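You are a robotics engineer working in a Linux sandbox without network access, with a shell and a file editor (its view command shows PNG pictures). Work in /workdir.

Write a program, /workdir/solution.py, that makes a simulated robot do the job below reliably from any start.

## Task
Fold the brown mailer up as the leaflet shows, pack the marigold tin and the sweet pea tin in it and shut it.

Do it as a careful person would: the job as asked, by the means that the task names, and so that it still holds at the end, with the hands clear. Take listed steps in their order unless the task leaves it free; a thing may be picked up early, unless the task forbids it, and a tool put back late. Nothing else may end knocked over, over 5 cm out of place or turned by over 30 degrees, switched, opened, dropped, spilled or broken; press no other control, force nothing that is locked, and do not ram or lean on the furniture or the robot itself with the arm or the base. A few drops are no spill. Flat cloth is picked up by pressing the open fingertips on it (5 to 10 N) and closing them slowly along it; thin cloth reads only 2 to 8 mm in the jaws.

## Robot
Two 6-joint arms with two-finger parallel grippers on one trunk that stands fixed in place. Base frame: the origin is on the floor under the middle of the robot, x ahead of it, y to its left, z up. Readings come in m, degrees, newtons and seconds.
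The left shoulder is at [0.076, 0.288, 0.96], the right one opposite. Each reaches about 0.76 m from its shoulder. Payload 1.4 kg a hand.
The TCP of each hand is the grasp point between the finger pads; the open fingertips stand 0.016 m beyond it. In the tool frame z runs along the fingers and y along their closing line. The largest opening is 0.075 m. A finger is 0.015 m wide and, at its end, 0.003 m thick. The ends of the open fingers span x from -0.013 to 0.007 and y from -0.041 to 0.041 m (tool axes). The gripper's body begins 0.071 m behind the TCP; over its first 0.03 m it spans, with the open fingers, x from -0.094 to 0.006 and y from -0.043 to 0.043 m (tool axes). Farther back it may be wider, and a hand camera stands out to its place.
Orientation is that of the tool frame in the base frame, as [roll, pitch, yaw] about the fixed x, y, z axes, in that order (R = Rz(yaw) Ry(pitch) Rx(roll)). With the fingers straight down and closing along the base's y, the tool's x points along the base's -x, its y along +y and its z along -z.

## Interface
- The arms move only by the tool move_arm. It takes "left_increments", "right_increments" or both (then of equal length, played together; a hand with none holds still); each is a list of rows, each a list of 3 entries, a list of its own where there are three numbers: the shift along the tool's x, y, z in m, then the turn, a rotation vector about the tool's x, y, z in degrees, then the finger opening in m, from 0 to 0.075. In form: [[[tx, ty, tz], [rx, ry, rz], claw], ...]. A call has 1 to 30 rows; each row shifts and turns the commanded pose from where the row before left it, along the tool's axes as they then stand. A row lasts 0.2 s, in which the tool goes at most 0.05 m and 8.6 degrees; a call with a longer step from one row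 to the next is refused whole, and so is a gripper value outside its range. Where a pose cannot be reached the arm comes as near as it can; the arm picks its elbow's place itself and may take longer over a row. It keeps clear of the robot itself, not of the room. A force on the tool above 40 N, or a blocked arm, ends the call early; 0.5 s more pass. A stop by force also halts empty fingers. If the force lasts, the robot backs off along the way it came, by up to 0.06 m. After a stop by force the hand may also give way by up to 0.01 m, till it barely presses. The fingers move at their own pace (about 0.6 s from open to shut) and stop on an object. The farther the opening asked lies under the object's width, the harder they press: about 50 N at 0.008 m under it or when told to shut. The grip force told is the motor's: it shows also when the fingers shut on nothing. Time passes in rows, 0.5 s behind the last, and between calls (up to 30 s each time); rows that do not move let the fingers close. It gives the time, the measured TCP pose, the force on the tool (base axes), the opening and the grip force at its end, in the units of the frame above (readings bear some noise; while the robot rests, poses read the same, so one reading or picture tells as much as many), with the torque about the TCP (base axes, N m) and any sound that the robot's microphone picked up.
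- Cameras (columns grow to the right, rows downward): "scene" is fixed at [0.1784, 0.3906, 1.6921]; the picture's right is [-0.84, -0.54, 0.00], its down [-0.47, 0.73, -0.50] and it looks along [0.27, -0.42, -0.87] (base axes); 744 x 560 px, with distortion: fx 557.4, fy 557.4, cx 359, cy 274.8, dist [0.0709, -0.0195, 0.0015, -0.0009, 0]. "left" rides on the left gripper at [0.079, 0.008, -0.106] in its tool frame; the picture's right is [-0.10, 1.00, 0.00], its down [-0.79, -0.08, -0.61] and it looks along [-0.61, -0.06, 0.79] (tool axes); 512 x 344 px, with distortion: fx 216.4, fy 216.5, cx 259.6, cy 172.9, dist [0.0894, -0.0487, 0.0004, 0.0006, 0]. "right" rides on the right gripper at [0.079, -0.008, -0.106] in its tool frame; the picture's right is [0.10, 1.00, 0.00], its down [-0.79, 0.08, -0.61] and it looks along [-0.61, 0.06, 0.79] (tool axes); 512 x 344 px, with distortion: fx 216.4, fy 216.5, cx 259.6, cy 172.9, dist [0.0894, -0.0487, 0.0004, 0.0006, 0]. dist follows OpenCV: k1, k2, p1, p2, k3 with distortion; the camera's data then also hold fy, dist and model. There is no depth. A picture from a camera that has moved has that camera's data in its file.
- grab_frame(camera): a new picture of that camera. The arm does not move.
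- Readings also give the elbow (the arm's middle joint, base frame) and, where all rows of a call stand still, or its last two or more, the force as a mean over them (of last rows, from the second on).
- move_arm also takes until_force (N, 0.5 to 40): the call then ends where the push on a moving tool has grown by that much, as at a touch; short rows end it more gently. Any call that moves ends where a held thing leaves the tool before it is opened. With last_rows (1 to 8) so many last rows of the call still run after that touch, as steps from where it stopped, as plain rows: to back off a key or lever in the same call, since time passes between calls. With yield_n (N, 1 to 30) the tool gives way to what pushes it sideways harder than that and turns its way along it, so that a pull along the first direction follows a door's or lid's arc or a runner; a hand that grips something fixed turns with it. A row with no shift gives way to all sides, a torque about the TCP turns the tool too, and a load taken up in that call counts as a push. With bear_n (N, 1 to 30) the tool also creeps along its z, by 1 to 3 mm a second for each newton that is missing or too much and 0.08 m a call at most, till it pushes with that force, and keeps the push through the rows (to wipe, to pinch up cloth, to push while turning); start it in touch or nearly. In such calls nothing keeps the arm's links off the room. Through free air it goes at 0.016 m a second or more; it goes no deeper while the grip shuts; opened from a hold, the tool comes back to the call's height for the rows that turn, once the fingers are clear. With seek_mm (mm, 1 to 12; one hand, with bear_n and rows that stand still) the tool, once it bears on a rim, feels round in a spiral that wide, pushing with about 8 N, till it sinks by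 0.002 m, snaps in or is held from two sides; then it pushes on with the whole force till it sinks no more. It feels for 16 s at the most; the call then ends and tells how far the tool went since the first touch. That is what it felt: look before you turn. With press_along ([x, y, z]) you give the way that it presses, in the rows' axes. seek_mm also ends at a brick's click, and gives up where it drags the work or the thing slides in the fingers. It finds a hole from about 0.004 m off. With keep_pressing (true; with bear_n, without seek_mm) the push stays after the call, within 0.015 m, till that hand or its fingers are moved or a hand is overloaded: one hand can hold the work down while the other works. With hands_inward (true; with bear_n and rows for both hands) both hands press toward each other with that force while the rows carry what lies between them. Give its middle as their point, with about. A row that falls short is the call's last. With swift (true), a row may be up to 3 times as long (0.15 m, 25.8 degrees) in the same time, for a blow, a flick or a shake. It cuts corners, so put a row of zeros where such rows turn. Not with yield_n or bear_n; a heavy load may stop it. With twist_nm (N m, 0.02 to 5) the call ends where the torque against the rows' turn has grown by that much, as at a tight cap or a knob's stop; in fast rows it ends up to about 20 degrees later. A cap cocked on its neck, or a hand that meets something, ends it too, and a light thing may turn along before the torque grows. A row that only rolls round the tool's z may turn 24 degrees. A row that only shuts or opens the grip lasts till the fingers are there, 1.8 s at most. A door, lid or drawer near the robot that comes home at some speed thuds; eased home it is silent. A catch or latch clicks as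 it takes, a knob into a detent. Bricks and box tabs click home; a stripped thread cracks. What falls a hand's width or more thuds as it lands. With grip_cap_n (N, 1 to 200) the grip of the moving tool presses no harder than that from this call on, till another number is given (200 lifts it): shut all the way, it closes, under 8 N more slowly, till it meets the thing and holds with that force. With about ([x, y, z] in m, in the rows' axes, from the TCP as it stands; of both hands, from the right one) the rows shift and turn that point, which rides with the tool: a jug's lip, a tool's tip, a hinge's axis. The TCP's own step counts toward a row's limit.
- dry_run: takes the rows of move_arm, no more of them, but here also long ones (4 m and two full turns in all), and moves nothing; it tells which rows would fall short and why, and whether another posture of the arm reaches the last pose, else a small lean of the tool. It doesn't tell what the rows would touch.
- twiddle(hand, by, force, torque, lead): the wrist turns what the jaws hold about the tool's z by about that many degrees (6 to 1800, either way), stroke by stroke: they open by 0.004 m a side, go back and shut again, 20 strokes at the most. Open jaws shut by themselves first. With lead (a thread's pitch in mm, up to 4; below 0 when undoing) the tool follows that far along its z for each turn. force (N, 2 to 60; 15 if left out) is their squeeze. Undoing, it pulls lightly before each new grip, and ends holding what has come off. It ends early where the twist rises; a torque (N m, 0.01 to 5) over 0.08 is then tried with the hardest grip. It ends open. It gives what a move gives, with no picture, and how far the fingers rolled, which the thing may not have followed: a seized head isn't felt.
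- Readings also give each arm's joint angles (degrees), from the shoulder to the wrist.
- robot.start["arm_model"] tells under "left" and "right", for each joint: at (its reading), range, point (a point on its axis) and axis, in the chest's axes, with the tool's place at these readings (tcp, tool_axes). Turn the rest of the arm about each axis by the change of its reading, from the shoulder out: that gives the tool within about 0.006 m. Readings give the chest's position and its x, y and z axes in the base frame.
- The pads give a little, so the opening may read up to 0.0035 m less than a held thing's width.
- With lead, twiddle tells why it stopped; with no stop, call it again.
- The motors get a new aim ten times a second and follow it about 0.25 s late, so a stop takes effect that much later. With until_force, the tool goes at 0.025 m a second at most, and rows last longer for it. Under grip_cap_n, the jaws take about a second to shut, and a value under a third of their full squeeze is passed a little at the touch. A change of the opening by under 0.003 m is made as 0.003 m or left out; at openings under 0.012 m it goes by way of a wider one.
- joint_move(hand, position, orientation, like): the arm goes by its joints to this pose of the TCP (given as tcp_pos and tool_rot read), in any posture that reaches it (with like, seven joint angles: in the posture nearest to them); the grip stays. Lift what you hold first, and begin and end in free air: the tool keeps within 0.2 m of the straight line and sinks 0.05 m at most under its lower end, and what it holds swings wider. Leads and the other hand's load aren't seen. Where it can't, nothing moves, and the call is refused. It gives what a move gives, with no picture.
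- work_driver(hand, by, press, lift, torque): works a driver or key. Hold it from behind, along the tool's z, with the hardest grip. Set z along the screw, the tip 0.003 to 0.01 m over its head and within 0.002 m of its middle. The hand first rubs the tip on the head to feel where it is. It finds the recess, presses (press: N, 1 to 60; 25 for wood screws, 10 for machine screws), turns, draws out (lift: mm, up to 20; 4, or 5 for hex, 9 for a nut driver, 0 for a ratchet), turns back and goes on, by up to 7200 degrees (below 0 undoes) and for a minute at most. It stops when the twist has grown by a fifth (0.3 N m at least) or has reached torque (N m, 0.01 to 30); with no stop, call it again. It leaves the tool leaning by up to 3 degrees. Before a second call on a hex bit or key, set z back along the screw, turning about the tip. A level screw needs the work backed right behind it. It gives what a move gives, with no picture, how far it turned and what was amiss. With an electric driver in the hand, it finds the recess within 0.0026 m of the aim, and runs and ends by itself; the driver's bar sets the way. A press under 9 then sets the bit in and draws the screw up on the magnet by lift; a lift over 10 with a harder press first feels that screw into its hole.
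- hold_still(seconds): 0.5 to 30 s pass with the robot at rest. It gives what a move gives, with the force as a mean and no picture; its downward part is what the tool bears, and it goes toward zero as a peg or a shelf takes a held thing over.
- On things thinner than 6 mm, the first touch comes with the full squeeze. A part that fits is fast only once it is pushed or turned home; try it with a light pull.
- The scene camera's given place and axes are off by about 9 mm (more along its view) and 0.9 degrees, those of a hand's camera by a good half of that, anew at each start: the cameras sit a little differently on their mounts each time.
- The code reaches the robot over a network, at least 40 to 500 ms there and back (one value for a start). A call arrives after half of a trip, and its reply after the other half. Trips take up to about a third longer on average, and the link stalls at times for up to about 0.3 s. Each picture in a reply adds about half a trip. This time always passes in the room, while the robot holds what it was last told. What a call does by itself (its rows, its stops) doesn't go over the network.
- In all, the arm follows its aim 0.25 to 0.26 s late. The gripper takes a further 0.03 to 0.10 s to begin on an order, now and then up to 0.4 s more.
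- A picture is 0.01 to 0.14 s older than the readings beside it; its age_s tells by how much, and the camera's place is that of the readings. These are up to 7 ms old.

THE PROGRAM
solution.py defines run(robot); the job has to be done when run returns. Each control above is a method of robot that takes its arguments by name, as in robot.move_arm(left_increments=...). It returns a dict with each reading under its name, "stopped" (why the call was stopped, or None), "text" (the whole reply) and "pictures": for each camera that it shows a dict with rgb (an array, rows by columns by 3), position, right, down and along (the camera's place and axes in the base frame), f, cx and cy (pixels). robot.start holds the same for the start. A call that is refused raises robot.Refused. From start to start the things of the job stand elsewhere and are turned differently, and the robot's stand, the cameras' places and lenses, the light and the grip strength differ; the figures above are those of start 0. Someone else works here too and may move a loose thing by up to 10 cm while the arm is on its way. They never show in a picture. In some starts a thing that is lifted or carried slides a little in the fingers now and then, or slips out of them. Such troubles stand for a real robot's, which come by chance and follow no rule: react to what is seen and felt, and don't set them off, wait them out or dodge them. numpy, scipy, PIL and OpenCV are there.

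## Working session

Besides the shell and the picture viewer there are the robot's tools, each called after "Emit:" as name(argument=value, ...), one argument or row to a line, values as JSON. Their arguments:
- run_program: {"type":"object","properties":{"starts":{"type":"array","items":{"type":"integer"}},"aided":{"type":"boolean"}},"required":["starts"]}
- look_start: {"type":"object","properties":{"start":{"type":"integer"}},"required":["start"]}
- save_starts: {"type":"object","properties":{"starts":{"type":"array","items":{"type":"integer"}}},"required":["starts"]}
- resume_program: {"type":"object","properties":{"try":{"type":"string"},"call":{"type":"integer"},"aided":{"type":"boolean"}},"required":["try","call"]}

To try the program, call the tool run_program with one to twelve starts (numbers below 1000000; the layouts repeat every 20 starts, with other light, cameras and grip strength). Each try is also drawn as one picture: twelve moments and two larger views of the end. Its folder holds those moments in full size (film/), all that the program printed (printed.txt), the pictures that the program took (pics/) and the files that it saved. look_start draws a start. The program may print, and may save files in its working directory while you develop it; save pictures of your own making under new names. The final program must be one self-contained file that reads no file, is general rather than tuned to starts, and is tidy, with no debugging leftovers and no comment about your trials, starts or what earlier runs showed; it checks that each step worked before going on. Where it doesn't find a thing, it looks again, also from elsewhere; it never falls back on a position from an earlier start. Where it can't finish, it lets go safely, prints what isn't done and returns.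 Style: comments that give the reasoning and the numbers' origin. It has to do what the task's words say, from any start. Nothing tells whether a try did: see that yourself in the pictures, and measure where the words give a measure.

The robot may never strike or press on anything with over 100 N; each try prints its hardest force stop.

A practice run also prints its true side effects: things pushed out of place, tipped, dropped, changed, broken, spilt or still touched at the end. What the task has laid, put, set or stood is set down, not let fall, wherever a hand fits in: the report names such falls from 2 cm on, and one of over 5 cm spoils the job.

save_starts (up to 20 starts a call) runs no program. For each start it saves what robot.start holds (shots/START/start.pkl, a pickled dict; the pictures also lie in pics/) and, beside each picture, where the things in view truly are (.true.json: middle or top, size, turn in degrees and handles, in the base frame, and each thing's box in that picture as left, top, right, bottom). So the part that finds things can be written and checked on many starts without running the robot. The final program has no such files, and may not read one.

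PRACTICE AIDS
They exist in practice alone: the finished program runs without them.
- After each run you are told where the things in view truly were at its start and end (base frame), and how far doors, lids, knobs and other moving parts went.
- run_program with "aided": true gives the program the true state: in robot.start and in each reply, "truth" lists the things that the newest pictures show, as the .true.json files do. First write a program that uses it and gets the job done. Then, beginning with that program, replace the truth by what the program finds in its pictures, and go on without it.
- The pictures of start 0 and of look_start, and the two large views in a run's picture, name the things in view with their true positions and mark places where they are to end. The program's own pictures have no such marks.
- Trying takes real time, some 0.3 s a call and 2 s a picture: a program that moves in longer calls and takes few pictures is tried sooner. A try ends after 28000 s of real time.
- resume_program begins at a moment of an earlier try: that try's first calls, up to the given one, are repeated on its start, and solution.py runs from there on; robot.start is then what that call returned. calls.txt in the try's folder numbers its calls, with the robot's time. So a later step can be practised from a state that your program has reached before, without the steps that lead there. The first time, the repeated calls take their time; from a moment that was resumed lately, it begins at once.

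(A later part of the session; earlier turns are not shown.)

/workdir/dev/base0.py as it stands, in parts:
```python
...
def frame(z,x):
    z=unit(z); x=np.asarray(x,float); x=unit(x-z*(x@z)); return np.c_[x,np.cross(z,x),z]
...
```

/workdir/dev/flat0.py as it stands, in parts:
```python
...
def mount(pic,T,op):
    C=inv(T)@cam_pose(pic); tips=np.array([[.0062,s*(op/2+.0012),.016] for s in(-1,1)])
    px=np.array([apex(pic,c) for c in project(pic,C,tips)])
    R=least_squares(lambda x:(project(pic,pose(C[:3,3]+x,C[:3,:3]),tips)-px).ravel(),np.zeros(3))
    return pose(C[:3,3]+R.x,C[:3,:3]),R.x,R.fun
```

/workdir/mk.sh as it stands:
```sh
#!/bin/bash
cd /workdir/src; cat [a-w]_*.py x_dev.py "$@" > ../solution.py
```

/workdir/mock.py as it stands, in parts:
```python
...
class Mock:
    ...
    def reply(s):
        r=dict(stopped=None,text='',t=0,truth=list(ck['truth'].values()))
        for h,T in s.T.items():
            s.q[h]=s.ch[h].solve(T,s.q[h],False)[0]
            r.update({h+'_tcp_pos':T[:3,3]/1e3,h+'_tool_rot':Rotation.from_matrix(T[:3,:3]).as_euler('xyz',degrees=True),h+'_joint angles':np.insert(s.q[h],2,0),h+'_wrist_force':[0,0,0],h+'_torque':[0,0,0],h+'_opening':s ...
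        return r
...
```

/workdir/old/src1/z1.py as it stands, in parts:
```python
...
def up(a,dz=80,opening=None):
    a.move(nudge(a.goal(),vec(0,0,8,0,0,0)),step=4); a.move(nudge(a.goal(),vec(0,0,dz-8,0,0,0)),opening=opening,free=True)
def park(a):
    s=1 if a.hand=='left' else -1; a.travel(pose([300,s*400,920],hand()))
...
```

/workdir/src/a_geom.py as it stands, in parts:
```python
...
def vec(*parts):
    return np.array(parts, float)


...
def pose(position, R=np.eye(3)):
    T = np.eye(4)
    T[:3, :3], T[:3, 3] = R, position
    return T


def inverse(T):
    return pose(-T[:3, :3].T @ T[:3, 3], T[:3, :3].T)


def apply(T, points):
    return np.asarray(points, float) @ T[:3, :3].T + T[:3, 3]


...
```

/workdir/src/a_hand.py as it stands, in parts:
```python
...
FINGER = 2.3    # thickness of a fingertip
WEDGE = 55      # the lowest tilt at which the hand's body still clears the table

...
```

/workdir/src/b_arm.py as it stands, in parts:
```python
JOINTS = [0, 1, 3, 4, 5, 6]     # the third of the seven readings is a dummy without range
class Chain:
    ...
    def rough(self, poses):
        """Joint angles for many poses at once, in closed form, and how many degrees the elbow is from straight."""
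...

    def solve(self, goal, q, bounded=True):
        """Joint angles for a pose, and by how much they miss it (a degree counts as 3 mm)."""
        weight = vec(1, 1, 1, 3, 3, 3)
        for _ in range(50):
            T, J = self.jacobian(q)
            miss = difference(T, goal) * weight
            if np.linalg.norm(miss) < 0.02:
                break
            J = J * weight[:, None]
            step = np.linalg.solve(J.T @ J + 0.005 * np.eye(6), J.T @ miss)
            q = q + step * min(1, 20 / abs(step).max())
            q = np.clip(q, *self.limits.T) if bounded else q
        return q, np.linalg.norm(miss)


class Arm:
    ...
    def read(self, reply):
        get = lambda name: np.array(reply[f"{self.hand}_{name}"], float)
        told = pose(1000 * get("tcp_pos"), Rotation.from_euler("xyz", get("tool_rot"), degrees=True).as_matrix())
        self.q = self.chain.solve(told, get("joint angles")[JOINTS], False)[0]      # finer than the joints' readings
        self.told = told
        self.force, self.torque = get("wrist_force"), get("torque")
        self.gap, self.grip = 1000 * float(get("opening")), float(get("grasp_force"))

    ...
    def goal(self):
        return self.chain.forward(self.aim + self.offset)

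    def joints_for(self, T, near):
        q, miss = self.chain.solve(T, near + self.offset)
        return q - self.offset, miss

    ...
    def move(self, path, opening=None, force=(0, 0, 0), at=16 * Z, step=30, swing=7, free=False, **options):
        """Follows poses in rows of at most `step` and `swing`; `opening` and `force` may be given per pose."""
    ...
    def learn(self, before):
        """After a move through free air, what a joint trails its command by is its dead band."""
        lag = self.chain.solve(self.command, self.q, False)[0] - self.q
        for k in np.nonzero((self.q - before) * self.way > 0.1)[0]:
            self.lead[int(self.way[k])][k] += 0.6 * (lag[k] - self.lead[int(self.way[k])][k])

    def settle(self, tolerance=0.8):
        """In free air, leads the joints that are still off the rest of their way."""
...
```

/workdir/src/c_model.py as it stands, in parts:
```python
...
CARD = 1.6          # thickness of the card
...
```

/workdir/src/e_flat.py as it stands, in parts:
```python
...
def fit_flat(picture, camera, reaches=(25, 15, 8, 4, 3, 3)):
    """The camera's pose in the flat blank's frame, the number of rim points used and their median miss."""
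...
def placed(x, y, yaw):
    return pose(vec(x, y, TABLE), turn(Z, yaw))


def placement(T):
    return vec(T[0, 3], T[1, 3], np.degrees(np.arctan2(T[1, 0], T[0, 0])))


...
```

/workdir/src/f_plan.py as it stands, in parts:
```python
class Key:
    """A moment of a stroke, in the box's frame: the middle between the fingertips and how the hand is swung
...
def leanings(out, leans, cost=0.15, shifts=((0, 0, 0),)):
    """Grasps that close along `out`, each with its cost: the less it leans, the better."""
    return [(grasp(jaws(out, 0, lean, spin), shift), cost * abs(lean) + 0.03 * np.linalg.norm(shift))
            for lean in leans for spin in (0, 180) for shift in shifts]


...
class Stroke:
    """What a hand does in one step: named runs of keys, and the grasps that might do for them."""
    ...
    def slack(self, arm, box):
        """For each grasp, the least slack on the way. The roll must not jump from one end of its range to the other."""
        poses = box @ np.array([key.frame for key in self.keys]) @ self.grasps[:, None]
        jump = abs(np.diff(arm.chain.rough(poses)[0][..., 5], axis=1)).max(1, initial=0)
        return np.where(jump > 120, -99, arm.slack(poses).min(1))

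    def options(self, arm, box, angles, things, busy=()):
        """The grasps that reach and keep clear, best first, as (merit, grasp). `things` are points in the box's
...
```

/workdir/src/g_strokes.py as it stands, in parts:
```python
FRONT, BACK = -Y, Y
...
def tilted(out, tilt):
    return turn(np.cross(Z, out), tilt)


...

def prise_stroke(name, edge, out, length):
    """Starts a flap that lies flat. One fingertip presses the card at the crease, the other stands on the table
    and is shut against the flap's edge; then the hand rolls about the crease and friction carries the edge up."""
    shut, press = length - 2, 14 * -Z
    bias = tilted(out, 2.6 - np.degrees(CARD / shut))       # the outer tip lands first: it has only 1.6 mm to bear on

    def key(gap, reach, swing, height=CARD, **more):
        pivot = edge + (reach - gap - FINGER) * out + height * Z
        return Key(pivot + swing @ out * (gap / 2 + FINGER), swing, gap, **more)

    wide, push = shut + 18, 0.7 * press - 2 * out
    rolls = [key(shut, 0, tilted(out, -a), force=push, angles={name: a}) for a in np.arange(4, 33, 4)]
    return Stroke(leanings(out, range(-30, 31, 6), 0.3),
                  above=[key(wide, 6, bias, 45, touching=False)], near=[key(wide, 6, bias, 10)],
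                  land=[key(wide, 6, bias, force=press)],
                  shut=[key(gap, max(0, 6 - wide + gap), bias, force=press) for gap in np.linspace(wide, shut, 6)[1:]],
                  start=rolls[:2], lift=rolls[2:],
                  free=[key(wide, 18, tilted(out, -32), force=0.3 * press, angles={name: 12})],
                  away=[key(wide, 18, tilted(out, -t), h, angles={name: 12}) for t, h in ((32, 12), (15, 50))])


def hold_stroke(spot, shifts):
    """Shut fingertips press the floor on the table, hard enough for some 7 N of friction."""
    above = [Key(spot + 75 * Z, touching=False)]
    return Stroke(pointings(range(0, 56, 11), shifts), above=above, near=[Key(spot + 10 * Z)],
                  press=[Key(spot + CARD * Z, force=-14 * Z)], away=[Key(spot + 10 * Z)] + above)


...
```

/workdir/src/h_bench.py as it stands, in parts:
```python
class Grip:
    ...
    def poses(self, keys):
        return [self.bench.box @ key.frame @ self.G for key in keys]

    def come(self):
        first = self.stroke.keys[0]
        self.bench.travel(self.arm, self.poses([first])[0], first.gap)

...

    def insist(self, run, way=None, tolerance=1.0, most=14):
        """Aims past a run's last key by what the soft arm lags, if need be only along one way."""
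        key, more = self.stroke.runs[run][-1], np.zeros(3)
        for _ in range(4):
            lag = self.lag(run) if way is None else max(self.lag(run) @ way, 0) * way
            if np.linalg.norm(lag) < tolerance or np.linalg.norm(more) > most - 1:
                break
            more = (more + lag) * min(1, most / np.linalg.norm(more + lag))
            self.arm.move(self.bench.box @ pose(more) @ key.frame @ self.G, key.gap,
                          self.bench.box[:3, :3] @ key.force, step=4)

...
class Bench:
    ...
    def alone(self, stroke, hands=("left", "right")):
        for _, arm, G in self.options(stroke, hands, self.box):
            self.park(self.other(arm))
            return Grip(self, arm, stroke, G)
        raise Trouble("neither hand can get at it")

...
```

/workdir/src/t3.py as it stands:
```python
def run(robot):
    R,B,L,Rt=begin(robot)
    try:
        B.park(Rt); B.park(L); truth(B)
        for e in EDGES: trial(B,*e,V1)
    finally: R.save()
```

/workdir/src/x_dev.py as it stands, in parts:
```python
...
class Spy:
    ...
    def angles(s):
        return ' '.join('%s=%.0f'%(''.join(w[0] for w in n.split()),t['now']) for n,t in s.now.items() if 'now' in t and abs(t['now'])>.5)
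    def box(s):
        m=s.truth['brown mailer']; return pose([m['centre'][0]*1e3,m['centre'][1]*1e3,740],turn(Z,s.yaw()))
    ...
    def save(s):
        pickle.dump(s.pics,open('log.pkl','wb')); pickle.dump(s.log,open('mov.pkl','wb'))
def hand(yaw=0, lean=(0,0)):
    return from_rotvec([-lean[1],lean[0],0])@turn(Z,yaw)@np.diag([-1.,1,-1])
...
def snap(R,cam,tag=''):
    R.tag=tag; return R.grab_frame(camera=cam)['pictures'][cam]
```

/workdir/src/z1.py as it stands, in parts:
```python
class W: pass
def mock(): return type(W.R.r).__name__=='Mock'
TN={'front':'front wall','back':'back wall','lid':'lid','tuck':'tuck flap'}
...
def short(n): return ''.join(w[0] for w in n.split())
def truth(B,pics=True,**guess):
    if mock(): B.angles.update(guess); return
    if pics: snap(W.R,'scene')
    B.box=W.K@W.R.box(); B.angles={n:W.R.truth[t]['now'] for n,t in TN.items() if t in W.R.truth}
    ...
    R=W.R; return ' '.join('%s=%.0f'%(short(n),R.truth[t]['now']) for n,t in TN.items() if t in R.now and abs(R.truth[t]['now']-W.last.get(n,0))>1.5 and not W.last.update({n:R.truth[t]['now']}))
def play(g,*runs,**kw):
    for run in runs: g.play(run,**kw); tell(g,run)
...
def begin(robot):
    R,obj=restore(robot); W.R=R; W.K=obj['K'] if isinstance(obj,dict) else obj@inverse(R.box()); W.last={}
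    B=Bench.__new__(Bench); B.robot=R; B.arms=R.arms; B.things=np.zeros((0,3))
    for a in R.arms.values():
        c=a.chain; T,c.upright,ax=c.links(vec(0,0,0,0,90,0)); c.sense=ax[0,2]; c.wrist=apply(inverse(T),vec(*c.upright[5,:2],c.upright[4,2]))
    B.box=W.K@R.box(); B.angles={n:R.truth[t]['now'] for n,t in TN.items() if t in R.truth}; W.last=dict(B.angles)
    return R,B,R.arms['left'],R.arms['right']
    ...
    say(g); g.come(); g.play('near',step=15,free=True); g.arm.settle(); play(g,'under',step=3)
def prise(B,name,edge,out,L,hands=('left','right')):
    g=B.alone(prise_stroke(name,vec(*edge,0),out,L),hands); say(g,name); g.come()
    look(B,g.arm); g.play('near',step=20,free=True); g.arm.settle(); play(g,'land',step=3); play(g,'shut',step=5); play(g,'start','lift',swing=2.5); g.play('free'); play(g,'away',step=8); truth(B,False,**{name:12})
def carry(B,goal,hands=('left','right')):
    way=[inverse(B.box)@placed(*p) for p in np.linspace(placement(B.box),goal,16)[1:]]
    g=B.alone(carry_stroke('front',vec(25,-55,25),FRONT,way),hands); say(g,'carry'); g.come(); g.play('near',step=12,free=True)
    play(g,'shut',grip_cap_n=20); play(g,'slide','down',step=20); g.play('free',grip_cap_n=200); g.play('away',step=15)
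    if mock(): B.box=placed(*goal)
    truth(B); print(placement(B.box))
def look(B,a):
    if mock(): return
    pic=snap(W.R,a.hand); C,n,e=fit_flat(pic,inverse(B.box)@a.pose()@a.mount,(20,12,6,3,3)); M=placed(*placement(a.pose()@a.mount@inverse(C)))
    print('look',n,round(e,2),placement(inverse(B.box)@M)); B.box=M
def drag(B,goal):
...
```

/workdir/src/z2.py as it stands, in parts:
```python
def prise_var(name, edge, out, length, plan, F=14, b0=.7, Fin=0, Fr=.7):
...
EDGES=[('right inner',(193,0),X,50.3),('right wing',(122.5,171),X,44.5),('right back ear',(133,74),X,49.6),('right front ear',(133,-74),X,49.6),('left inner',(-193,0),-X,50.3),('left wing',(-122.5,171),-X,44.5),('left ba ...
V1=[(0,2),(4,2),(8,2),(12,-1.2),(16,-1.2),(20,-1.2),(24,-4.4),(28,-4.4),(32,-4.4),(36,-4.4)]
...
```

```bash
cd /workdir; cat > /tmp/q.py <<'E'
exec(open('/workdir/src/zpre2.txt').read()); exec(open('/workdir/src/z2.py').read())
st=prise_var('tuck',vec(0,257,0),BACK,47.2,V1)
for m,a,G in B.options(st,['left','right'],B.box):
    q=a.aim
    print(a.hand,m,np.round(-G[:3,2],2),np.round(G[:3,0],1))
    for k in st.keys[::3]:
        T=B.box@k.frame@G; q0,b=a.chain.rough(T); q,miss=a.joints_for(T,q0); print('  ',q0,b,q,round(miss,1),a.slack(T))
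    break
print(L.chain.limits.T)
E
python3 /tmp/q.py
```

```text
left -2.2704885491353135 [-0.2 -0.   1. ] [1.  0.  0.2]
   [ 12.5  69.3  40.   66.5  78.7 114. ] 26.200330324740133 [  9.9  70.1  39.9  68.5  77.4 111.9] 0.0 2.0933333493170494
   [ 12.5  71.8  45.1  58.9  78.7 114.1] 31.298875143713722 [  9.9  72.5  45.   61.   77.4 111.9] 0.3 2.0153898945104203
   [ 12.4  72.9  42.9  60.   78.7 114. ] 29.12361390263729 [  9.8  73.6  42.8  62.1  77.4 111.9] 0.0 2.1376861303827184
   [ 14.1  58.6  71.7  33.8  84.2 114.7] 57.957838709876825 [ 11.5  59.4  71.6  35.8  82.8 111.9] 2.2 1.3839662190359263
   [ 15.9  51.4  89.4  12.6  89.7 114.5] 75.62623789811153 [ 13.3  52.1  89.3  14.6  88.4 111.9] 1.4 1.6412877445839342
   [ 17.9  47.7 103.3  -8.4  95.5 113.2] 89.51212211811291 [ 15.3  48.5 103.2  -6.3  94.2 111.1] 0.0 2.9283059473432047
   [ 14.1  52.9  70.7  37.8  85.4 114.3] 56.97484660525586 [ 11.5  53.6  70.6  39.8  84.  111.9] 1.0 1.7697339285795692
[[-144.  -84.    6.  -84.    6. -114.]
 [ 169.  114.  171.   84.  174.  114.]]
```

```bash
cd /workdir; python3 - <<'E'
p='src/b_arm.py'; s=open(p).read()
s=s.replace("def solve(self, goal, q, bounded=True):","def solve(self, goal, q, limits=(-360, 360)):")
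s=s.replace('''            q = q + step * min(1, 20 / abs(step).max())
            q = np.clip(q, *self.limits.T) if bounded else q
''','''            q = np.clip(q + step * min(1, 20 / abs(step).max()), *limits)
''')
s=s.replace('[JOINTS], False)[0]','[JOINTS])[0]').replace("self.q, False)[0]","self.q)[0]")
s=s.replace("self.chain.solve(T, near + self.offset)","self.chain.solve(T, near + self.offset, self.chain.limits.T + self.offset)")
open(p,'w').write(s)
E
sed -i 's/s.q\[h\],False)/s.q[h])/g' mock.py; ./mk.sh y_ck.py z1.py z2.py t3.py; time python3 mock.py | tail -3 | cut -c1-300
```

```text
mock ok ['ri r lean0 (lag-10 g16.0/0 -0 box0) (lag3 g-1.2/0 -0 box0) (lag14 g-4.4/0 -0 box0) rest -0', 'rw l lean30 (lag41 g16.0/0 0 box0) (lag39 g-1.2/0 0 box0) (lag45 g-4.4/0 0 box0) rest 0', 'rbe l lean18 (lag34 g16.0/0 0 box0) (lag37 g-1.2/0 0 box0) (lag45 g-4.4/0 0 box0) rest 0', 'rfe l lean0 (
real	0m2.058s
user	0m2.185s
sys	0m0.067s
```

Emit:
resume_program(
  try="018_start17",
  call=46,
  aided=true,
)

```text
start 17: the program ran to its end; ended at 324 s after 114 calls; force stops 0; side effects: none; picture: runs/040_start17/film.png
truly, at the start (base frame, m): brown mailer middle [0.356, 0.076, 0.741], turned -77.0 degrees; marigold tin middle [0.4, -0.254, 0.764], turned -82.0 degrees; brown mailer inside top [0.36, 0.076, 0.742], turned -77.0 degrees; sweet pea tin middle [0.49, -0.235, 0.764], turned -74.0 degrees; brown mailer front wall middle [0.279, 0.058, 0.741], turned to 0.0 degrees (shut 90.0, open 0.0); brown mailer left front ear middle [0.256, 0.162, 0.741], turned to -0.0 degrees (shut 90.0, open 0.0); brown mailer left outer wall middle [0.331, 0.185, 0.741], turned to -0.0 degrees (shut 90.0, open 0.0); brown mailer left wall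 top middle [0.324, 0.212, 0.741], turned to 0.0 degrees (shut 90.0, open 0.0); brown mailer back wall middle [0.434, 0.094, 0.741], turned to -0.0 degrees (shut 90.0, open 0.0); brown mailer left back ear middle [0.408, 0.197, 0.741], turned to 0.0 degrees (shut 90.0, open 0.0); brown mailer right front ear middle [0.304, -0.046, 0.741], turned to -0.0 degrees (shut 90.0, open 0.0); brown mailer right outer wall middle [0.381, -0.034, 0.741], turned to -0.0 degrees (shut 90.0, open 0.0); brown mailer left inner wall middle [0.318, 0.239, 0.741], turned to 0.0 degrees (shut 90.0, open 0.0); seed tin board middle [0.445, -0.244, 0.745], turned -78.0 degrees; brown mailer right wall top middle [0.388, -0.061, 0.741], turned to 0.0 degrees (shut 90.0, open 0.0); brown mailer right back ear middle [0.456, -0.011, 0.741], turned to 0.0 degrees (shut 90.0, open 0.0)
truly, at the end (base frame, m): brown mailer middle [0.357, 0.075, 0.741], turned -77.0 degrees; marigold tin middle [0.4, -0.254, 0.764], turned -82.0 degrees; brown mailer inside top [0.361, 0.075, 0.742], turned -77.0 degrees; sweet pea tin middle [0.49, -0.235, 0.764], turned -74.0 degrees; brown mailer tuck flap middle [0.585, 0.125, 0.741], turned to 0.1 degrees (shut 90.0, open 0.0); brown mailer lid middle [0.511, 0.109, 0.741], turned to 0.0 degrees (shut 90.0, open 0.0); brown mailer left lid wing middle [0.492, 0.204, 0.741], turned to 0.4 degrees (shut 90.0, open 0.0); brown mailer right lid wing middle [0.534, 0.015, 0.741], turned to 0.3 degrees (shut 90.0, open 0.0); brown mailer back wall middle [0.435, 0.092, 0.741], turned to -0.0 degrees (shut 90.0, open 0.0); brown mailer left back ear middle [0.41, 0.196, 0.742], turned to 3.3 degrees (shut 90.0, open 0.0); brown mailer right back ear middle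 [0.456, -0.013, 0.741], turned to 0.0 degrees (shut 90.0, open 0.0); mailer leaflet middle [0.794, 0.151, 0.873], turned -93.0 degrees; brown mailer left outer wall middle [0.333, 0.184, 0.741], turned to 0.1 degrees (shut 90.0, open 0.0); brown mailer right outer wall middle [0.382, -0.035, 0.741], turned to 0.0 degrees (shut 90.0, open 0.0); brown mailer left wall top middle [0.327, 0.211, 0.741], turned to -0.6 degrees (shut 90.0, open 0.0); brown mailer right wall top middle [0.388, -0.062, 0.741], turned to 0.3 degrees (shut 90.0, open 0.0)
truly, parts that move: brown mailer front wall turns from 90 (shut) to 0 (open) degrees: 0 at the start, 0 to 0.3 on the way, 0.3 at the end; brown mailer left front ear turns from 90 (shut) to 0 (open) degrees: -0 at the start, -0 to -0 on the way, 0 at the end; brown mailer left outer wall turns from 90 (shut) to 0 (open) degrees: -0 at the start, -0.1 to 0.1 on the way, 0.1 at the end; brown mailer left wall top turns from 90 (shut) to 0 (open) degrees: 0 at the start, -1.2 to 3.3 on the way, -0.6 at the end; brown mailer back wall turns from 90 (shut) to 0 (open) degrees: -0 at the start, -0 to -0 on the way, -0 at the end; brown mailer left back ear turns from 90 (shut) to 0 (open) degrees: 0 at the start, 0 to 17.2 on the way, 3.3 at the end; brown mailer right front ear turns from 90 (shut) to 0 (open) degrees: -0 at the start, -0 to -0 on the way, 0 at the end; brown mailer right outer wall turns from 90 (shut) to 0 (open) degrees: -0 at the start, -0.1 to -0 on the way, 0 at the end
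ri r lean0 (lag-2 g15.7/0 -0 box0) (lag2 g0.3/0 1 box-1) (lag6 g-3.3/0 1 box0) rest 1
rw l lean30 (lag3 g16.5/0 0 box0) (lag4 g-0.8/0 0 box1) (lag6 g-4.2/0 0 box1) rest 0
rbe l lean18 (lag3 g15.9/0 0 box0) (lag4 g-0.4/0 0 box-1) (lag6 g-4.0/0 0 box-1) rest 0
rfe l lean0 (lag3 g15.4/0 0 box0) (lag5 g-1.1/0 0 box-2) (lag7 g-4.5/0 0 box-2) rest 0
li l lean0 (lag-0 g15.2/0 0 box0) (lag3 g-1.8/4 13 box-2) (lag4 g-5.2/0 2 box-3) rest 3
lw l lean24 (lag-3 g15.7/0 0 box0) (lag2 g-2.0/0 0 box1) (lag3 g-5.9/0 0 box1) rest 0
lbe l lean12 (lag-3 g15.4/0 0 box0) (lag1 g0.1/6 17 box2) (lag2 g-3.5/0 1 box0) rest 3
lfe l lean0 (lag-1 g15.7/0 0 box0) (lag3 g-0.2/0 0 box-2) (lag6 g-4.0/0 0 box-2) rest 0
f l lean6 (lag-1 g16.0/0 0 box0) (lag3 g0.2/0 0 box1) (lag6 g-3.4/0 0 box2) rest 0
t l lean12 (lag2 g15.7/0 0 box0) (lag3 g-1.1/0 0 box-1) (lag5 g-5.0/0 0 box0) rest 0
```

```bash
cd /workdir; cat >> src/z2.py <<'E'
def study(B,name,edge,out,L,F=14,b0=.7,gaps=(12.8,9.6,6.4,3.2,0,-3.2),angles=(2,4,8,14)):
    edge=vec(*edge,0); press=F*-Z; bias=tilted(out,b0)
    def key(gap, reach, swing, height=CARD, **more):
        pivot = edge + (reach - gap - FINGER) * out + height * Z
        return Key(pivot + swing @ out * (gap / 2 + FINGER), swing, gap, **more)
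    runs=dict(above=[key(L+16, 6, bias, 45, touching=False)], near=[key(L+16, 6, bias, 10)], land=[key(L+16, 6, bias, force=press)])
    for d in gaps: runs['g%.0f'%d]=[key(L+d,max(0,6-16+d),bias,force=press)]
    for t in angles: runs['a%d'%t]=[key(L+d,0,tilted(out,-t),force=.7*press)]
    runs['away']=[key(L+16,16,tilted(out,-t),h) for h in(CARD,12,50)]
    g=B.alone(Stroke(leanings(out, range(-30, 31, 6), 0.3),**runs)); g.come(); a=g.arm; print(name,a.hand)
    if not mock():
        pic=snap(W.R,a.hand); C,n,e=fit_flat(pic,inverse(B.box)@a.pose()@a.mount,(20,12,6,3,3)); B.box=placed(*placement(a.pose()@a.mount@inverse(C)))
    sg=np.sign(g.G[:3,1]@out); M0=W.R.box()
    for r in list(runs)[1:-1]:
        g.play(r,step=20 if r=='near' else 3,swing=2.5)
        if r=='near': a.settle()
        if mock(): continue
        pic=snap(W.R,a.hand,name+r); T0=inverse(B.box)@a.pose(); C,n,e=fit_flat(pic,T0@a.mount,(8,4,3,3)); T=C@inverse(a.mount)
        f=lambda T:' '.join('%5.1f %4.1f'%((p-edge)@out,p[2]) for p in apply(T,[(0,s*sg*a.gap/2,16+a.extra) for s in(1,-1)]))
        print('%4s read %s | seen %s | g%.1f/%.0f F%s ang %.0f box %.1f'%(r,f(T0),f(T),a.gap-L,a.grip,np.round([(B.box[:3,:3].T@a.force)@out,a.force[2]]),W.R.truth[TN[name]]['now'],(inverse(M0)@W.R.box())[:3,3]@out))
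    g.play('away',step=8)
E
cat > src/t3.py <<'E'
def run(robot):
    R,B,L,Rt=begin(robot)
    try:
        B.park(Rt); B.park(L); truth(B)
        for k in(0,8,7): study(B,*EDGES[k])
    finally: R.save()
E
./mk.sh y_ck.py z1.py z2.py t3.py; time python3 mock.py | tail -3 | cut -c1-300
```

```text
mock ok ['right inner right', 'front left', 'left front ear left']
real	0m0.737s
user	0m0.780s
sys	0m0.077s
```

Emit:
resume_program(
  try="018_start17",
  call=46,
  aided=true,
)

```text
start 17: the program ran to its end; ended at 185 s after 97 calls; force stops 0; side effects: none; picture: runs/041_start17/film.png
truly, at the start (base frame, m): brown mailer middle [0.356, 0.076, 0.741], turned -77.0 degrees; marigold tin middle [0.4, -0.254, 0.764], turned -82.0 degrees; brown mailer inside top [0.36, 0.076, 0.742], turned -77.0 degrees; sweet pea tin middle [0.49, -0.235, 0.764], turned -74.0 degrees; brown mailer front wall middle [0.279, 0.058, 0.741], turned to 0.0 degrees (shut 90.0, open 0.0); brown mailer left front ear middle [0.256, 0.162, 0.741], turned to -0.0 degrees (shut 90.0, open 0.0); brown mailer left outer wall middle [0.331, 0.185, 0.741], turned to -0.0 degrees (shut 90.0, open 0.0); brown mailer left wall top middle [0.324, 0.212, 0.741], turned to 0.0 degrees (shut 90.0, open 0.0); brown mailer back wall middle [0.434, 0.094, 0.741], turned to -0.0 degrees (shut 90.0, open 0.0); brown mailer left back ear middle [0.408, 0.197, 0.741], turned to 0.0 degrees (shut 90.0, open 0.0); brown mailer right front ear middle [0.304, -0.046, 0.741], turned to -0.0 degrees (shut 90.0, open 0.0); brown mailer right outer wall middle [0.381, -0.034, 0.741], turned to -0.0 degrees (shut 90.0, open 0.0); brown mailer left inner wall middle [0.318,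 0.239, 0.741], turned to 0.0 degrees (shut 90.0, open 0.0); seed tin board middle [0.445, -0.244, 0.745], turned -78.0 degrees; brown mailer right wall top middle [0.388, -0.061, 0.741], turned to 0.0 degrees (shut 90.0, open 0.0); brown mailer right back ear middle [0.456, -0.011, 0.741], turned to 0.0 degrees (shut 90.0, open 0.0)
truly, at the end (base frame, m): brown mailer middle [0.359, 0.075, 0.741], turned -77.0 degrees; marigold tin middle [0.4, -0.254, 0.764], turned -82.0 degrees; brown mailer inside top [0.363, 0.076, 0.742], turned -77.0 degrees; sweet pea tin middle [0.49, -0.235, 0.764], turned -74.0 degrees; brown mailer left front ear middle [0.259, 0.161, 0.741], turned to 0.1 degrees (shut 90.0, open 0.0); brown mailer left outer wall middle [0.333, 0.184, 0.741], turned to 0.1 degrees (shut 90.0, open 0.0); brown mailer left wall top middle [0.327, 0.212, 0.741], turned to -0.0 degrees (shut 90.0, open 0.0); brown mailer left inner wall middle [0.32, 0.239, 0.741], turned to -0.0 degrees (shut 90.0, open 0.0); brown mailer front wall middle [0.282, 0.057, 0.741], turned to 0.0 degrees (shut 90.0, open 0.0); brown mailer left back ear middle [0.41, 0.197, 0.741], turned to 0.1 degrees (shut 90.0, open 0.0); brown mailer back wall middle [0.436, 0.094, 0.741], turned to -0.0 degrees (shut 90.0, open 0.0); brown mailer right front ear middle [0.308, -0.046, 0.741], turned to 0.0 degrees (shut 90.0, open 0.0); brown mailer left lid wing middle [0.492, 0.206, 0.741], turned to 0.1 degrees (shut 90.0, open 0.0); brown mailer right outer wall middle [0.385, -0.034, 0.741], turned to -0.0 degrees (shut 90.0, open 0.0); brown mailer lid middle [0.513, 0.112, 0.741], turned to 0.0 degrees (shut 90.0, open 0.0); brown mailer right wall top middle [0.391, -0.061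, 0.741], turned to -0.0 degrees (shut 90.0, open 0.0)
truly, parts that move: brown mailer front wall turns from 90 (shut) to 0 (open) degrees: 0 at the start, 0 to 13 on the way, 0 at the end; brown mailer left front ear turns from 90 (shut) to 0 (open) degrees: -0 at the start, -0 to 14.8 on the way, 0.1 at the end; brown mailer left outer wall turns from 90 (shut) to 0 (open) degrees: -0 at the start, -0 to 0.2 on the way, 0.1 at the end; brown mailer left wall top turns from 90 (shut) to 0 (open) degrees: 0 at the start, 0 to 0 on the way, -0 at the end; brown mailer back wall turns from 90 (shut) to 0 (open) degrees: -0 at the start, -0 to -0 on the way, -0 at the end; brown mailer left back ear turns from 90 (shut) to 0 (open) degrees: 0 at the start, 0 to 0.1 on the way, 0.1 at the end; brown mailer right front ear turns from 90 (shut) to 0 (open) degrees: -0 at the start, -0 to -0 on the way, 0 at the end; brown mailer right outer wall turns from 90 (shut) to 0 (open) degrees: -0 at the start, -0.2 to -0 on the way, -0 at the end
4 | seen  -1.1  4.9 -48.6 -0.2 | g-2.5/4 F[3. 8.] ang 8 box -1.9
 a14 read  -4.6 10.1 -51.3 -0.1 | seen  -1.9  6.8 -48.9 -2.1 | g-2.5/4 F[2. 9.] ang 13 box -1.9
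front left
near read   6.3 10.4 -61.6 11.1 | seen   7.6 11.5 -60.3 12.0 | g16.0/0 F[3. 1.] ang 0 box 0.0
land read   6.2 -0.1 -61.5  1.2 | seen   7.2  2.0 -60.5  3.2 | g15.8/0 F[ 1. 14.] ang 0 box 0.0
 g13 read   3.7 -0.1 -61.1  1.1 | seen   4.5  1.9 -60.3  3.1 | g12.9/0 F[ 4. 15.] ang 0 box 1.0
 g10 read   1.3 -0.1 -60.6  1.1 | seen   1.7  1.7 -60.2  3.0 | g10.0/1 F[ 3. 14.] ang 0 box 1.0
  g6 read  -0.6  0.0 -59.2  1.3 | seen  -1.3  2.0 -59.9  3.3 | g6.7/4 F[-0. 12.] ang 0 box 2.2
  g3 read  -0.8  0.1 -57.9  1.4 | seen  -1.4  1.3 -58.5  2.7 | g5.2/8 F[ 0. 12.] ang 0 box 2.2
  g0 read  -2.0  0.2 -54.7  1.4 | seen  -1.5  2.3 -54.3  3.6 | g0.9/4 F[-1. 12.] ang 0 box 0.0
 g-3 read  -2.7  0.1 -52.4  1.4 | seen  -1.4  2.2 -51.1  3.4 | g-2.2/4 F[-1. 12.] ang 0 box -1.0
  a2 read  -3.9  1.3 -53.6  1.3 | seen  -1.3  1.9 -51.0  2.1 | g-2.2/3 F[ 3. 11.] ang 1 box -1.0
  a4 read  -3.8  3.5 -53.4  1.4 | seen  -1.1  1.4 -50.8  0.1 | g-2.2/4 F[ 3. 10.] ang 4 box -1.0
  a8 read  -4.0  7.3 -53.4  2.0 | seen  -1.0  0.9 -50.6 -3.0 | g-2.2/4 F[ 3. 10.] ang 7 box -1.0
 a14 read  -5.0 12.6 -53.3  2.5 | seen  -1.1  1.2 -49.9 -6.6 | g-2.5/3 F[ 3. 10.] ang 13 box -1.0
left front ear left
near read   5.2  9.2 -59.8 10.2 | seen   5.6  8.2 -59.4  9.6 | g15.4/0 F[-1. -1.] ang 0 box 0.0
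land read   7.7 -1.2 -57.1 -0.6 | seen   7.7 -3.1 -57.1 -1.5 | g15.2/0 F[ 0. 15.] ang 0 box 0.0
 g13 read   4.5 -1.4 -57.2 -0.6 | seen   4.8 -3.4 -56.9 -1.6 | g12.1/0 F[ 4. 14.] ang 0 box 0.0
 g10 read   1.6 -1.4 -56.7 -0.6 | seen   1.6 -3.4 -56.7 -1.6 | g8.7/0 F[ 4. 14.] ang 0 box 0.0
  g6 read   0.8 -1.6 -56.3 -0.4 | seen  -0.4 -2.9 -57.5 -1.0 | g7.5/9 F[ 0. 10.] ang -0 box 1.0
  g3 read   0.9 -1.5 -53.8 -0.6 | seen  -0.4 -2.8 -55.1 -1.1 | g5.1/9 F[-2. 10.] ang 0 box 0.0
  g0 read  -0.1 -1.3 -51.5 -0.4 | seen   0.9 -2.4 -50.4 -0.8 | g1.8/8 F[-0. 10.] ang 1 box -1.0
 g-3 read  -0.9 -1.2 -49.1 -0.4 | seen   0.6 -2.2 -47.6 -0.7 | g-1.4/10 F[-2.  9.] ang 1 box -1.2
  a2 read  -2.0  0.6 -49.8 -0.2 | seen   1.7 -1.2 -46.1 -1.1 | g-1.8/8 F[ 4. 11.] ang 3 box -1.2
  a4 read  -1.8  2.0 -49.2 -0.2 | seen   1.4  0.6 -46.0 -0.8 | g-2.1/6 F[ 4. 10.] ang 5 box -1.2
  a8 read  -2.1  6.1 -49.2  0.3 | seen   0.0  5.1 -47.2 -0.3 | g-2.1/6 F[2. 9.] ang 9 box -1.2
 a14 read  -3.2 11.5 -49.3  0.9 | seen  -3.5 10.7 -49.6  0.0 | g-2.3/5 F[ 5. 10.] ang 15 box -1.2
```

```bash
cd /workdir; cat >> src/z2.py <<'E'
def steps(B,name,edge,out,L,F=14,b0=.7,gaps=(12.8,9.6,6.4,3.2,0,-3.2),angles=((4,0),(8,0),(16,0),(24,0),(32,0),(40,0)),Fr=.7):
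    edge=vec(*edge,0); press=F*-Z; bias=tilted(out,b0)
    def key(gap, reach, swing, height=CARD, **more):
        pivot = edge + (reach - gap - FINGER) * out + height * Z
        return Key(pivot + swing @ out * (gap / 2 + FINGER), swing, gap, **more)
    runs=dict(above=[key(L+16, 6, bias, 45, touching=False)], near=[key(L+16, 6, bias, 10)], land=[key(L+16, 6, bias, force=press)])
    for d in gaps: runs['g%.0f'%d]=[key(L+d,max(0,6-16+d),bias,force=press)]
    for t,e in angles: runs['a%d'%t]=[key(L+d+e,0,tilted(out,-t),force=Fr*press)]
    runs['free']=[key(L+16,16,tilted(out,-t),force=.3*press)]
    runs['away']=[key(L+16,16,tilted(out,-t*k),h) for h,k in((12,1),(50,.5))]
    try: g=B.alone(Stroke(leanings(out, range(-30, 31, 6), 0.3),**runs))
    except Trouble: print(short(name),'unreachable'); return
    g.come(); a=g.arm
    if not mock():
        pic=snap(W.R,a.hand); C,n,e=fit_flat(pic,inverse(B.box)@a.pose()@a.mount,(20,12,6,3,3)); B.box=placed(*placement(a.pose()@a.mount@inverse(C)))
    o=[]
    for r in list(runs)[1:-2]:
        g.play(r,step=20 if r=='near' else 3,swing=2.5)
        if r=='near': a.settle()
        if r[0]=='g': o.append('%.0f/%.0f'%(a.gap-L,a.grip))
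        if r[0]=='a': o.append('[%.1f/%.0f %.0f]'%(a.gap-L,a.grip,W.R.truth[TN[name]]['now']))
    g.play('free'); g.play('away',step=8); B.angles[name]=12
    print(short(name),a.hand[0],'%.0f'%np.degrees(np.arcsin(abs(g.G[:3,2]@np.cross(out,Z)))),*o[-9:],'rest %.0f'%W.R.truth[TN[name]]['now'])
E
cat > src/t3.py <<'E'
def run(robot):
    R,B,L,Rt=begin(robot)
    try:
        B.park(Rt); B.park(L); truth(B)
        for e in EDGES: steps(B,*e)
    finally: R.save()
E
./mk.sh y_ck.py z1.py z2.py t3.py; time python3 mock.py | tail -3 | cut -c1-300
```

```text
mock ok ['ri r 6 3/0 0/0 -3/0 [-3.2/0 -0] [-3.2/0 -0] [-3.2/0 -0] [-3.2/0 -0] [-3.2/0 -0] [-3.2/0 -0] rest -0', 'rw l 30 3/0 0/0 -3/0 [-3.2/0 0] [-3.2/0 0] [-3.2/0 0] [-3.2/0 0] [-3.2/0 0] [-3.2/0 0] rest 0', 'rbe l 18 3/0 0/0 -3/0 [-3.2/0 0] [-3.2/0 0] [-3.2/0 0] [-3.2/0 0] [-3.2/0 0] [-3.2/0 0] re
real	0m1.701s
user	0m1.770s
sys	0m0.050s
```

Emit:
resume_program(
  try="018_start17",
  call=46,
  aided=true,
)

```text
start 17: the program ran to its end; ended at 427 s after 219 calls; force stops 0; side effects: none; picture: runs/042_start17/film.png
truly, at the start (base frame, m): brown mailer middle [0.356, 0.076, 0.741], turned -77.0 degrees; marigold tin middle [0.4, -0.254, 0.764], turned -82.0 degrees; brown mailer inside top [0.36, 0.076, 0.742], turned -77.0 degrees; sweet pea tin middle [0.49, -0.235, 0.764], turned -74.0 degrees; brown mailer front wall middle [0.279, 0.058, 0.741], turned to 0.0 degrees (shut 90.0, open 0.0); brown mailer left front ear middle [0.256, 0.162, 0.741], turned to -0.0 degrees (shut 90.0, open 0.0); brown mailer left outer wall middle [0.331, 0.185, 0.741], turned to -0.0 degrees (shut 90.0, open 0.0); brown mailer left wall top middle [0.324, 0.212, 0.741], turned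 to 0.0 degrees (shut 90.0, open 0.0); brown mailer back wall middle [0.434, 0.094, 0.741], turned to -0.0 degrees (shut 90.0, open 0.0); brown mailer left back ear middle [0.408, 0.197, 0.741], turned to 0.0 degrees (shut 90.0, open 0.0); brown mailer right front ear middle [0.304, -0.046, 0.741], turned to -0.0 degrees (shut 90.0, open 0.0); brown mailer right outer wall middle [0.381, -0.034, 0.741], turned to -0.0 degrees (shut 90.0, open 0.0); brown mailer left inner wall middle [0.318, 0.239, 0.741], turned to 0.0 degrees (shut 90.0, open 0.0); seed tin board middle [0.445, -0.244, 0.745], turned -78.0 degrees; brown mailer right wall top middle [0.388, -0.061, 0.741], turned to 0.0 degrees (shut 90.0, open 0.0); brown mailer right back ear middle [0.456, -0.011, 0.741], turned to 0.0 degrees (shut 90.0, open 0.0)
truly, at the end (base frame, m): brown mailer middle [0.355, 0.085, 0.741], turned -79.0 degrees; marigold tin middle [0.4, -0.254, 0.764], turned -82.0 degrees; brown mailer inside top [0.359, 0.085, 0.742], turned -79.0 degrees; sweet pea tin middle [0.49, -0.235, 0.764], turned -74.0 degrees; brown mailer tuck flap middle [0.583, 0.13, 0.741], turned to 0.5 degrees (shut 90.0, open 0.0); brown mailer lid middle [0.51, 0.116, 0.741], turned to 0.0 degrees (shut 90.0, open 0.0); brown mailer left lid wing middle [0.493, 0.21, 0.746], turned to 15.5 degrees (shut 90.0, open 0.0); brown mailer right lid wing middle [0.53, 0.022, 0.745], turned to 11.8 degrees (shut 90.0, open 0.0); brown mailer back wall middle [0.433, 0.1, 0.741], turned to -0.0 degrees (shut 90.0, open 0.0); brown mailer left back ear middle [0.41, 0.204, 0.747], turned to 15.4 degrees (shut 90.0, open 0.0); brown mailer right back ear middle [0.452, -0.004, 0.746], turned to 12.8 degrees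 (shut 90.0, open 0.0); mailer leaflet middle [0.794, 0.151, 0.873], turned -93.0 degrees; brown mailer left outer wall middle [0.333, 0.194, 0.741], turned to 0.1 degrees (shut 90.0, open 0.0); brown mailer right outer wall middle [0.377, -0.025, 0.741], turned to 0.1 degrees (shut 90.0, open 0.0); brown mailer left wall top middle [0.327, 0.222, 0.741], turned to -0.2 degrees (shut 90.0, open 0.0); brown mailer right wall top middle [0.382, -0.053, 0.741], turned to -0.3 degrees (shut 90.0, open 0.0)
truly, parts that move: brown mailer front wall turns from 90 (shut) to 0 (open) degrees: 0 at the start, 0 to 23.7 on the way, 5.8 at the end; brown mailer left front ear turns from 90 (shut) to 0 (open) degrees: -0 at the start, -0 to 32.4 on the way, 14.4 at the end; brown mailer left outer wall turns from 90 (shut) to 0 (open) degrees: -0 at the start, -0.1 to 0.3 on the way, 0.1 at the end; brown mailer left wall top turns from 90 (shut) to 0 (open) degrees: 0 at the start, -0.3 to 2.3 on the way, -0.2 at the end; brown mailer back wall turns from 90 (shut) to 0 (open) degrees: -0 at the start, -0.1 to -0 on the way, -0 at the end; brown mailer left back ear turns from 90 (shut) to 0 (open) degrees: 0 at the start, 0 to 40.8 on the way, 15.4 at the end; brown mailer right front ear turns from 90 (shut) to 0 (open) degrees: -0 at the start, -0 to 33 on the way, 11 at the end; brown mailer right outer wall turns from 90 (shut) to 0 (open) degrees: -0 at the start, -0.1 to 0.1 on the way, 0.1 at the end
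ri r 6 4/3 1/5 -2/7 [-2.3/6 4] [-2.5/5 8] [-2.5/5 14] [-2.5/5 20] [-2.5/4 28] [-2.8/4 36] rest 13
rw l 30 4/7 0/3 -2/7 [-1.8/6 5] [-1.8/6 8] [-1.8/5 17] [-2.0/3 25] [-2.5/3 34] [-4.2/0 12] rest 12
rbe l 18 4/7 1/6 -2/6 [-1.8/5 5] [-1.8/4 10] [-2.1/4 18] [-2.1/3 26] [-2.3/2 34] [-5.0/9 42] rest 12
rfe l 0 5/11 2/10 -1/11 [-1.4/7 5] [-1.6/7 8] [-1.8/5 17] [-2.1/4 25] [-2.3/2 33] [-4.0/0 10] rest 11
li l 0 5/7 2/8 -2/5 [-2.5/5 4] [-2.5/5 8] [-2.5/5 14] [-2.5/4 22] [-2.8/4 30] [-2.8/4 38] rest 14
lw l 24 5/6 1/5 -2/6 [-2.5/7 4] [-2.5/6 8] [-2.5/5 16] [-2.7/4 25] [-3.0/3 33] [-3.2/2 41] rest 16
lbe l 12 4/5 2/6 -3/5 [-2.6/5 4] [-2.8/4 8] [-2.8/4 17] [-2.8/3 25] [-3.0/2 33] [-3.3/2 41] rest 15
lfe l 0 5/9 2/7 -2/7 [-2.3/6 4] [-2.3/6 9] [-2.6/5 17] [-2.8/4 25] [-2.8/2 32] [-3.8/0 27] rest 14
f l 12 4/2 1/6 -2/6 [-1.7/6 4] [-1.7/5 8] [-2.0/5 16] [-2.0/4 24] [-3.4/0 6] [-3.4/0 6] rest 6
t l 12 4/3 1/6 -2/4 [-2.1/4 5] [-2.1/3 8] [-3.0/0 0] [-3.3/0 0] [-3.3/0 0] [-3.5/0 0] rest 0
```

```bash
cd /workdir; python3 - <<'E'
p='src/g_strokes.py'; s=open(p).read()
old=s[s.index('def prise_stroke'):s.index('def hold_stroke')]
new='''def prise_stroke(name, edge, out, length):
    """Starts a flap that lies flat. One fingertip presses the card at the crease, the other stands on the table
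    and is shut against the flap's edge; then the hand rolls about the crease and friction carries the edge up."""
    wide, press = length + 5 * NOTCH, 14 * -Z
    level = tilted(out, 1)      # the outer tip stands lower, by the card's thickness

    def key(gap, reach, swing, height=CARD, **more):
        pivot = edge + (reach - gap - FINGER) * out + height * Z
        return Key(pivot + swing @ out * (gap / 2 + FINGER), swing, gap, **more)

    rolls = [key(length - 2, 0, tilted(out, -a), force=0.7 * press, angles={name: a}) for a in (4, 9, 16, 23, 30, 37)]
    return Stroke(leanings(out, range(-30, 31, 6), 0.3),
                  above=[key(wide, 6, level, 45, touching=False)], near=[key(wide, 6, level, 10)],
                  land=[key(wide, 6, level, force=press)],
                  shut=[key(wide - k * NOTCH, max(0, 6 - k * NOTCH), level, force=press) for k in range(1, 6)],
                  lift=rolls, free=[key(wide, 16, tilted(out, -37), force=0.3 * press, angles={name: 14})],
                  away=[key(wide, 16, tilted(out, -t), h, angles={name: 14}) for t, h in ((37, 12), (18, 50))])


'''
open(p,'w').write(s.replace(old,new))
p='src/a_hand.py'; s=open(p).read()
s=s.replace("WEDGE = 55 ","NOTCH = 3.2     # the jaws take no smaller step than 3 mm\nWEDGE = 55 ")
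open(p,'w').write(s)
p='src/h_bench.py'; s=open(p).read()
old=s[s.index('    def play('):s.index('    def insist')]
new='''    def play(self, run, gap=None, step=7, swing=5, **options):
        """Plays a run, given by its name or as keys."""
        keys = self.stroke.runs[run] if isinstance(run, str) else run
        self.arm.move(self.poses(keys), [key.gap for key in keys] if gap is None else gap,
                      [self.bench.box[:3, :3] @ key.force for key in keys], step=step, swing=swing, **options)

'''
open(p,'w').write(s.replace(old,new))
p='src/z1.py'; s=open(p).read()
old=s[s.index('def prise('):s.index('def carry')]
new='''def prise(B,name,edge,out,L,hands=('left','right')):
    g=B.alone(prise_stroke(name,vec(*edge,0),out,L),hands); g.come(); a=g.arm; o=[]
    look(B,a,False); g.play('near',step=20,free=True); a.settle(); g.play('land',step=3)
    for key in g.stroke.runs['shut']: g.play([key],step=3); o.append('%.0f/%.0f'%(a.gap-L,a.grip))
    for key in g.stroke.runs['lift']:
        if a.grip<4.5 and a.opening>L-2.5*NOTCH: a.move(a.goal(),a.opening-NOTCH,a.push[:3]); o.append('+')
        g.play([key],a.opening,swing=2.5); o.append('[%.1f/%.0f %.0f]'%(a.gap-L,a.grip,W.R.truth[TN[name]]['now']))
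    g.play('free'); g.play('away',step=8); B.angles[name]=14
    print(short(name),a.hand[0],'%.0f'%np.degrees(np.arcsin(abs(g.G[:3,2]@np.cross(out,Z)))),*o[3:],'rest %.0f'%W.R.truth[TN[name]]['now'])
'''
s=s.replace(old,new).replace("def look(B,a):","def look(B,a,loud=True):").replace("    print('look',n,round(e,2),placement(inverse(B.box)@M)); B.box=M","    if loud: print('look',n,round(e,2),placement(inverse(B.box)@M))\n    B.box=M")
open(p,'w').write(s)
E
cat > src/t3.py <<'E'
def run(robot):
    R,B,L,Rt=begin(robot)
    try:
        B.park(Rt); B.park(L); truth(B)
        for e in EDGES: prise(B,*e)
    finally: R.save()
E
./mk.sh y_ck.py z1.py z2.py t3.py; time python3 mock.py | tail -3 | cut -c1-300
```

```text
mock ok ['ri r 6 3/0 0/0 + [-3.2/0 -0] + [-6.4/0 -0] + [-9.6/0 -0] [-9.6/0 -0] [-9.6/0 -0] [-9.6/0 -0] rest -0', 'rw l 30 3/0 0/0 + [-3.2/0 0] + [-6.4/0 0] + [-9.6/0 0] [-9.6/0 0] [-9.6/0 0] [-9.6/0 0] rest 0', 'rbe l 18 3/0 -0/0 + [-3.2/0 0] + [-6.4/0 0] + [-9.6/0 0] [-9.6/0 0] [-9.6/0 0] [-9.6/0 0
real	0m1.738s
user	0m1.783s
sys	0m0.070s
```

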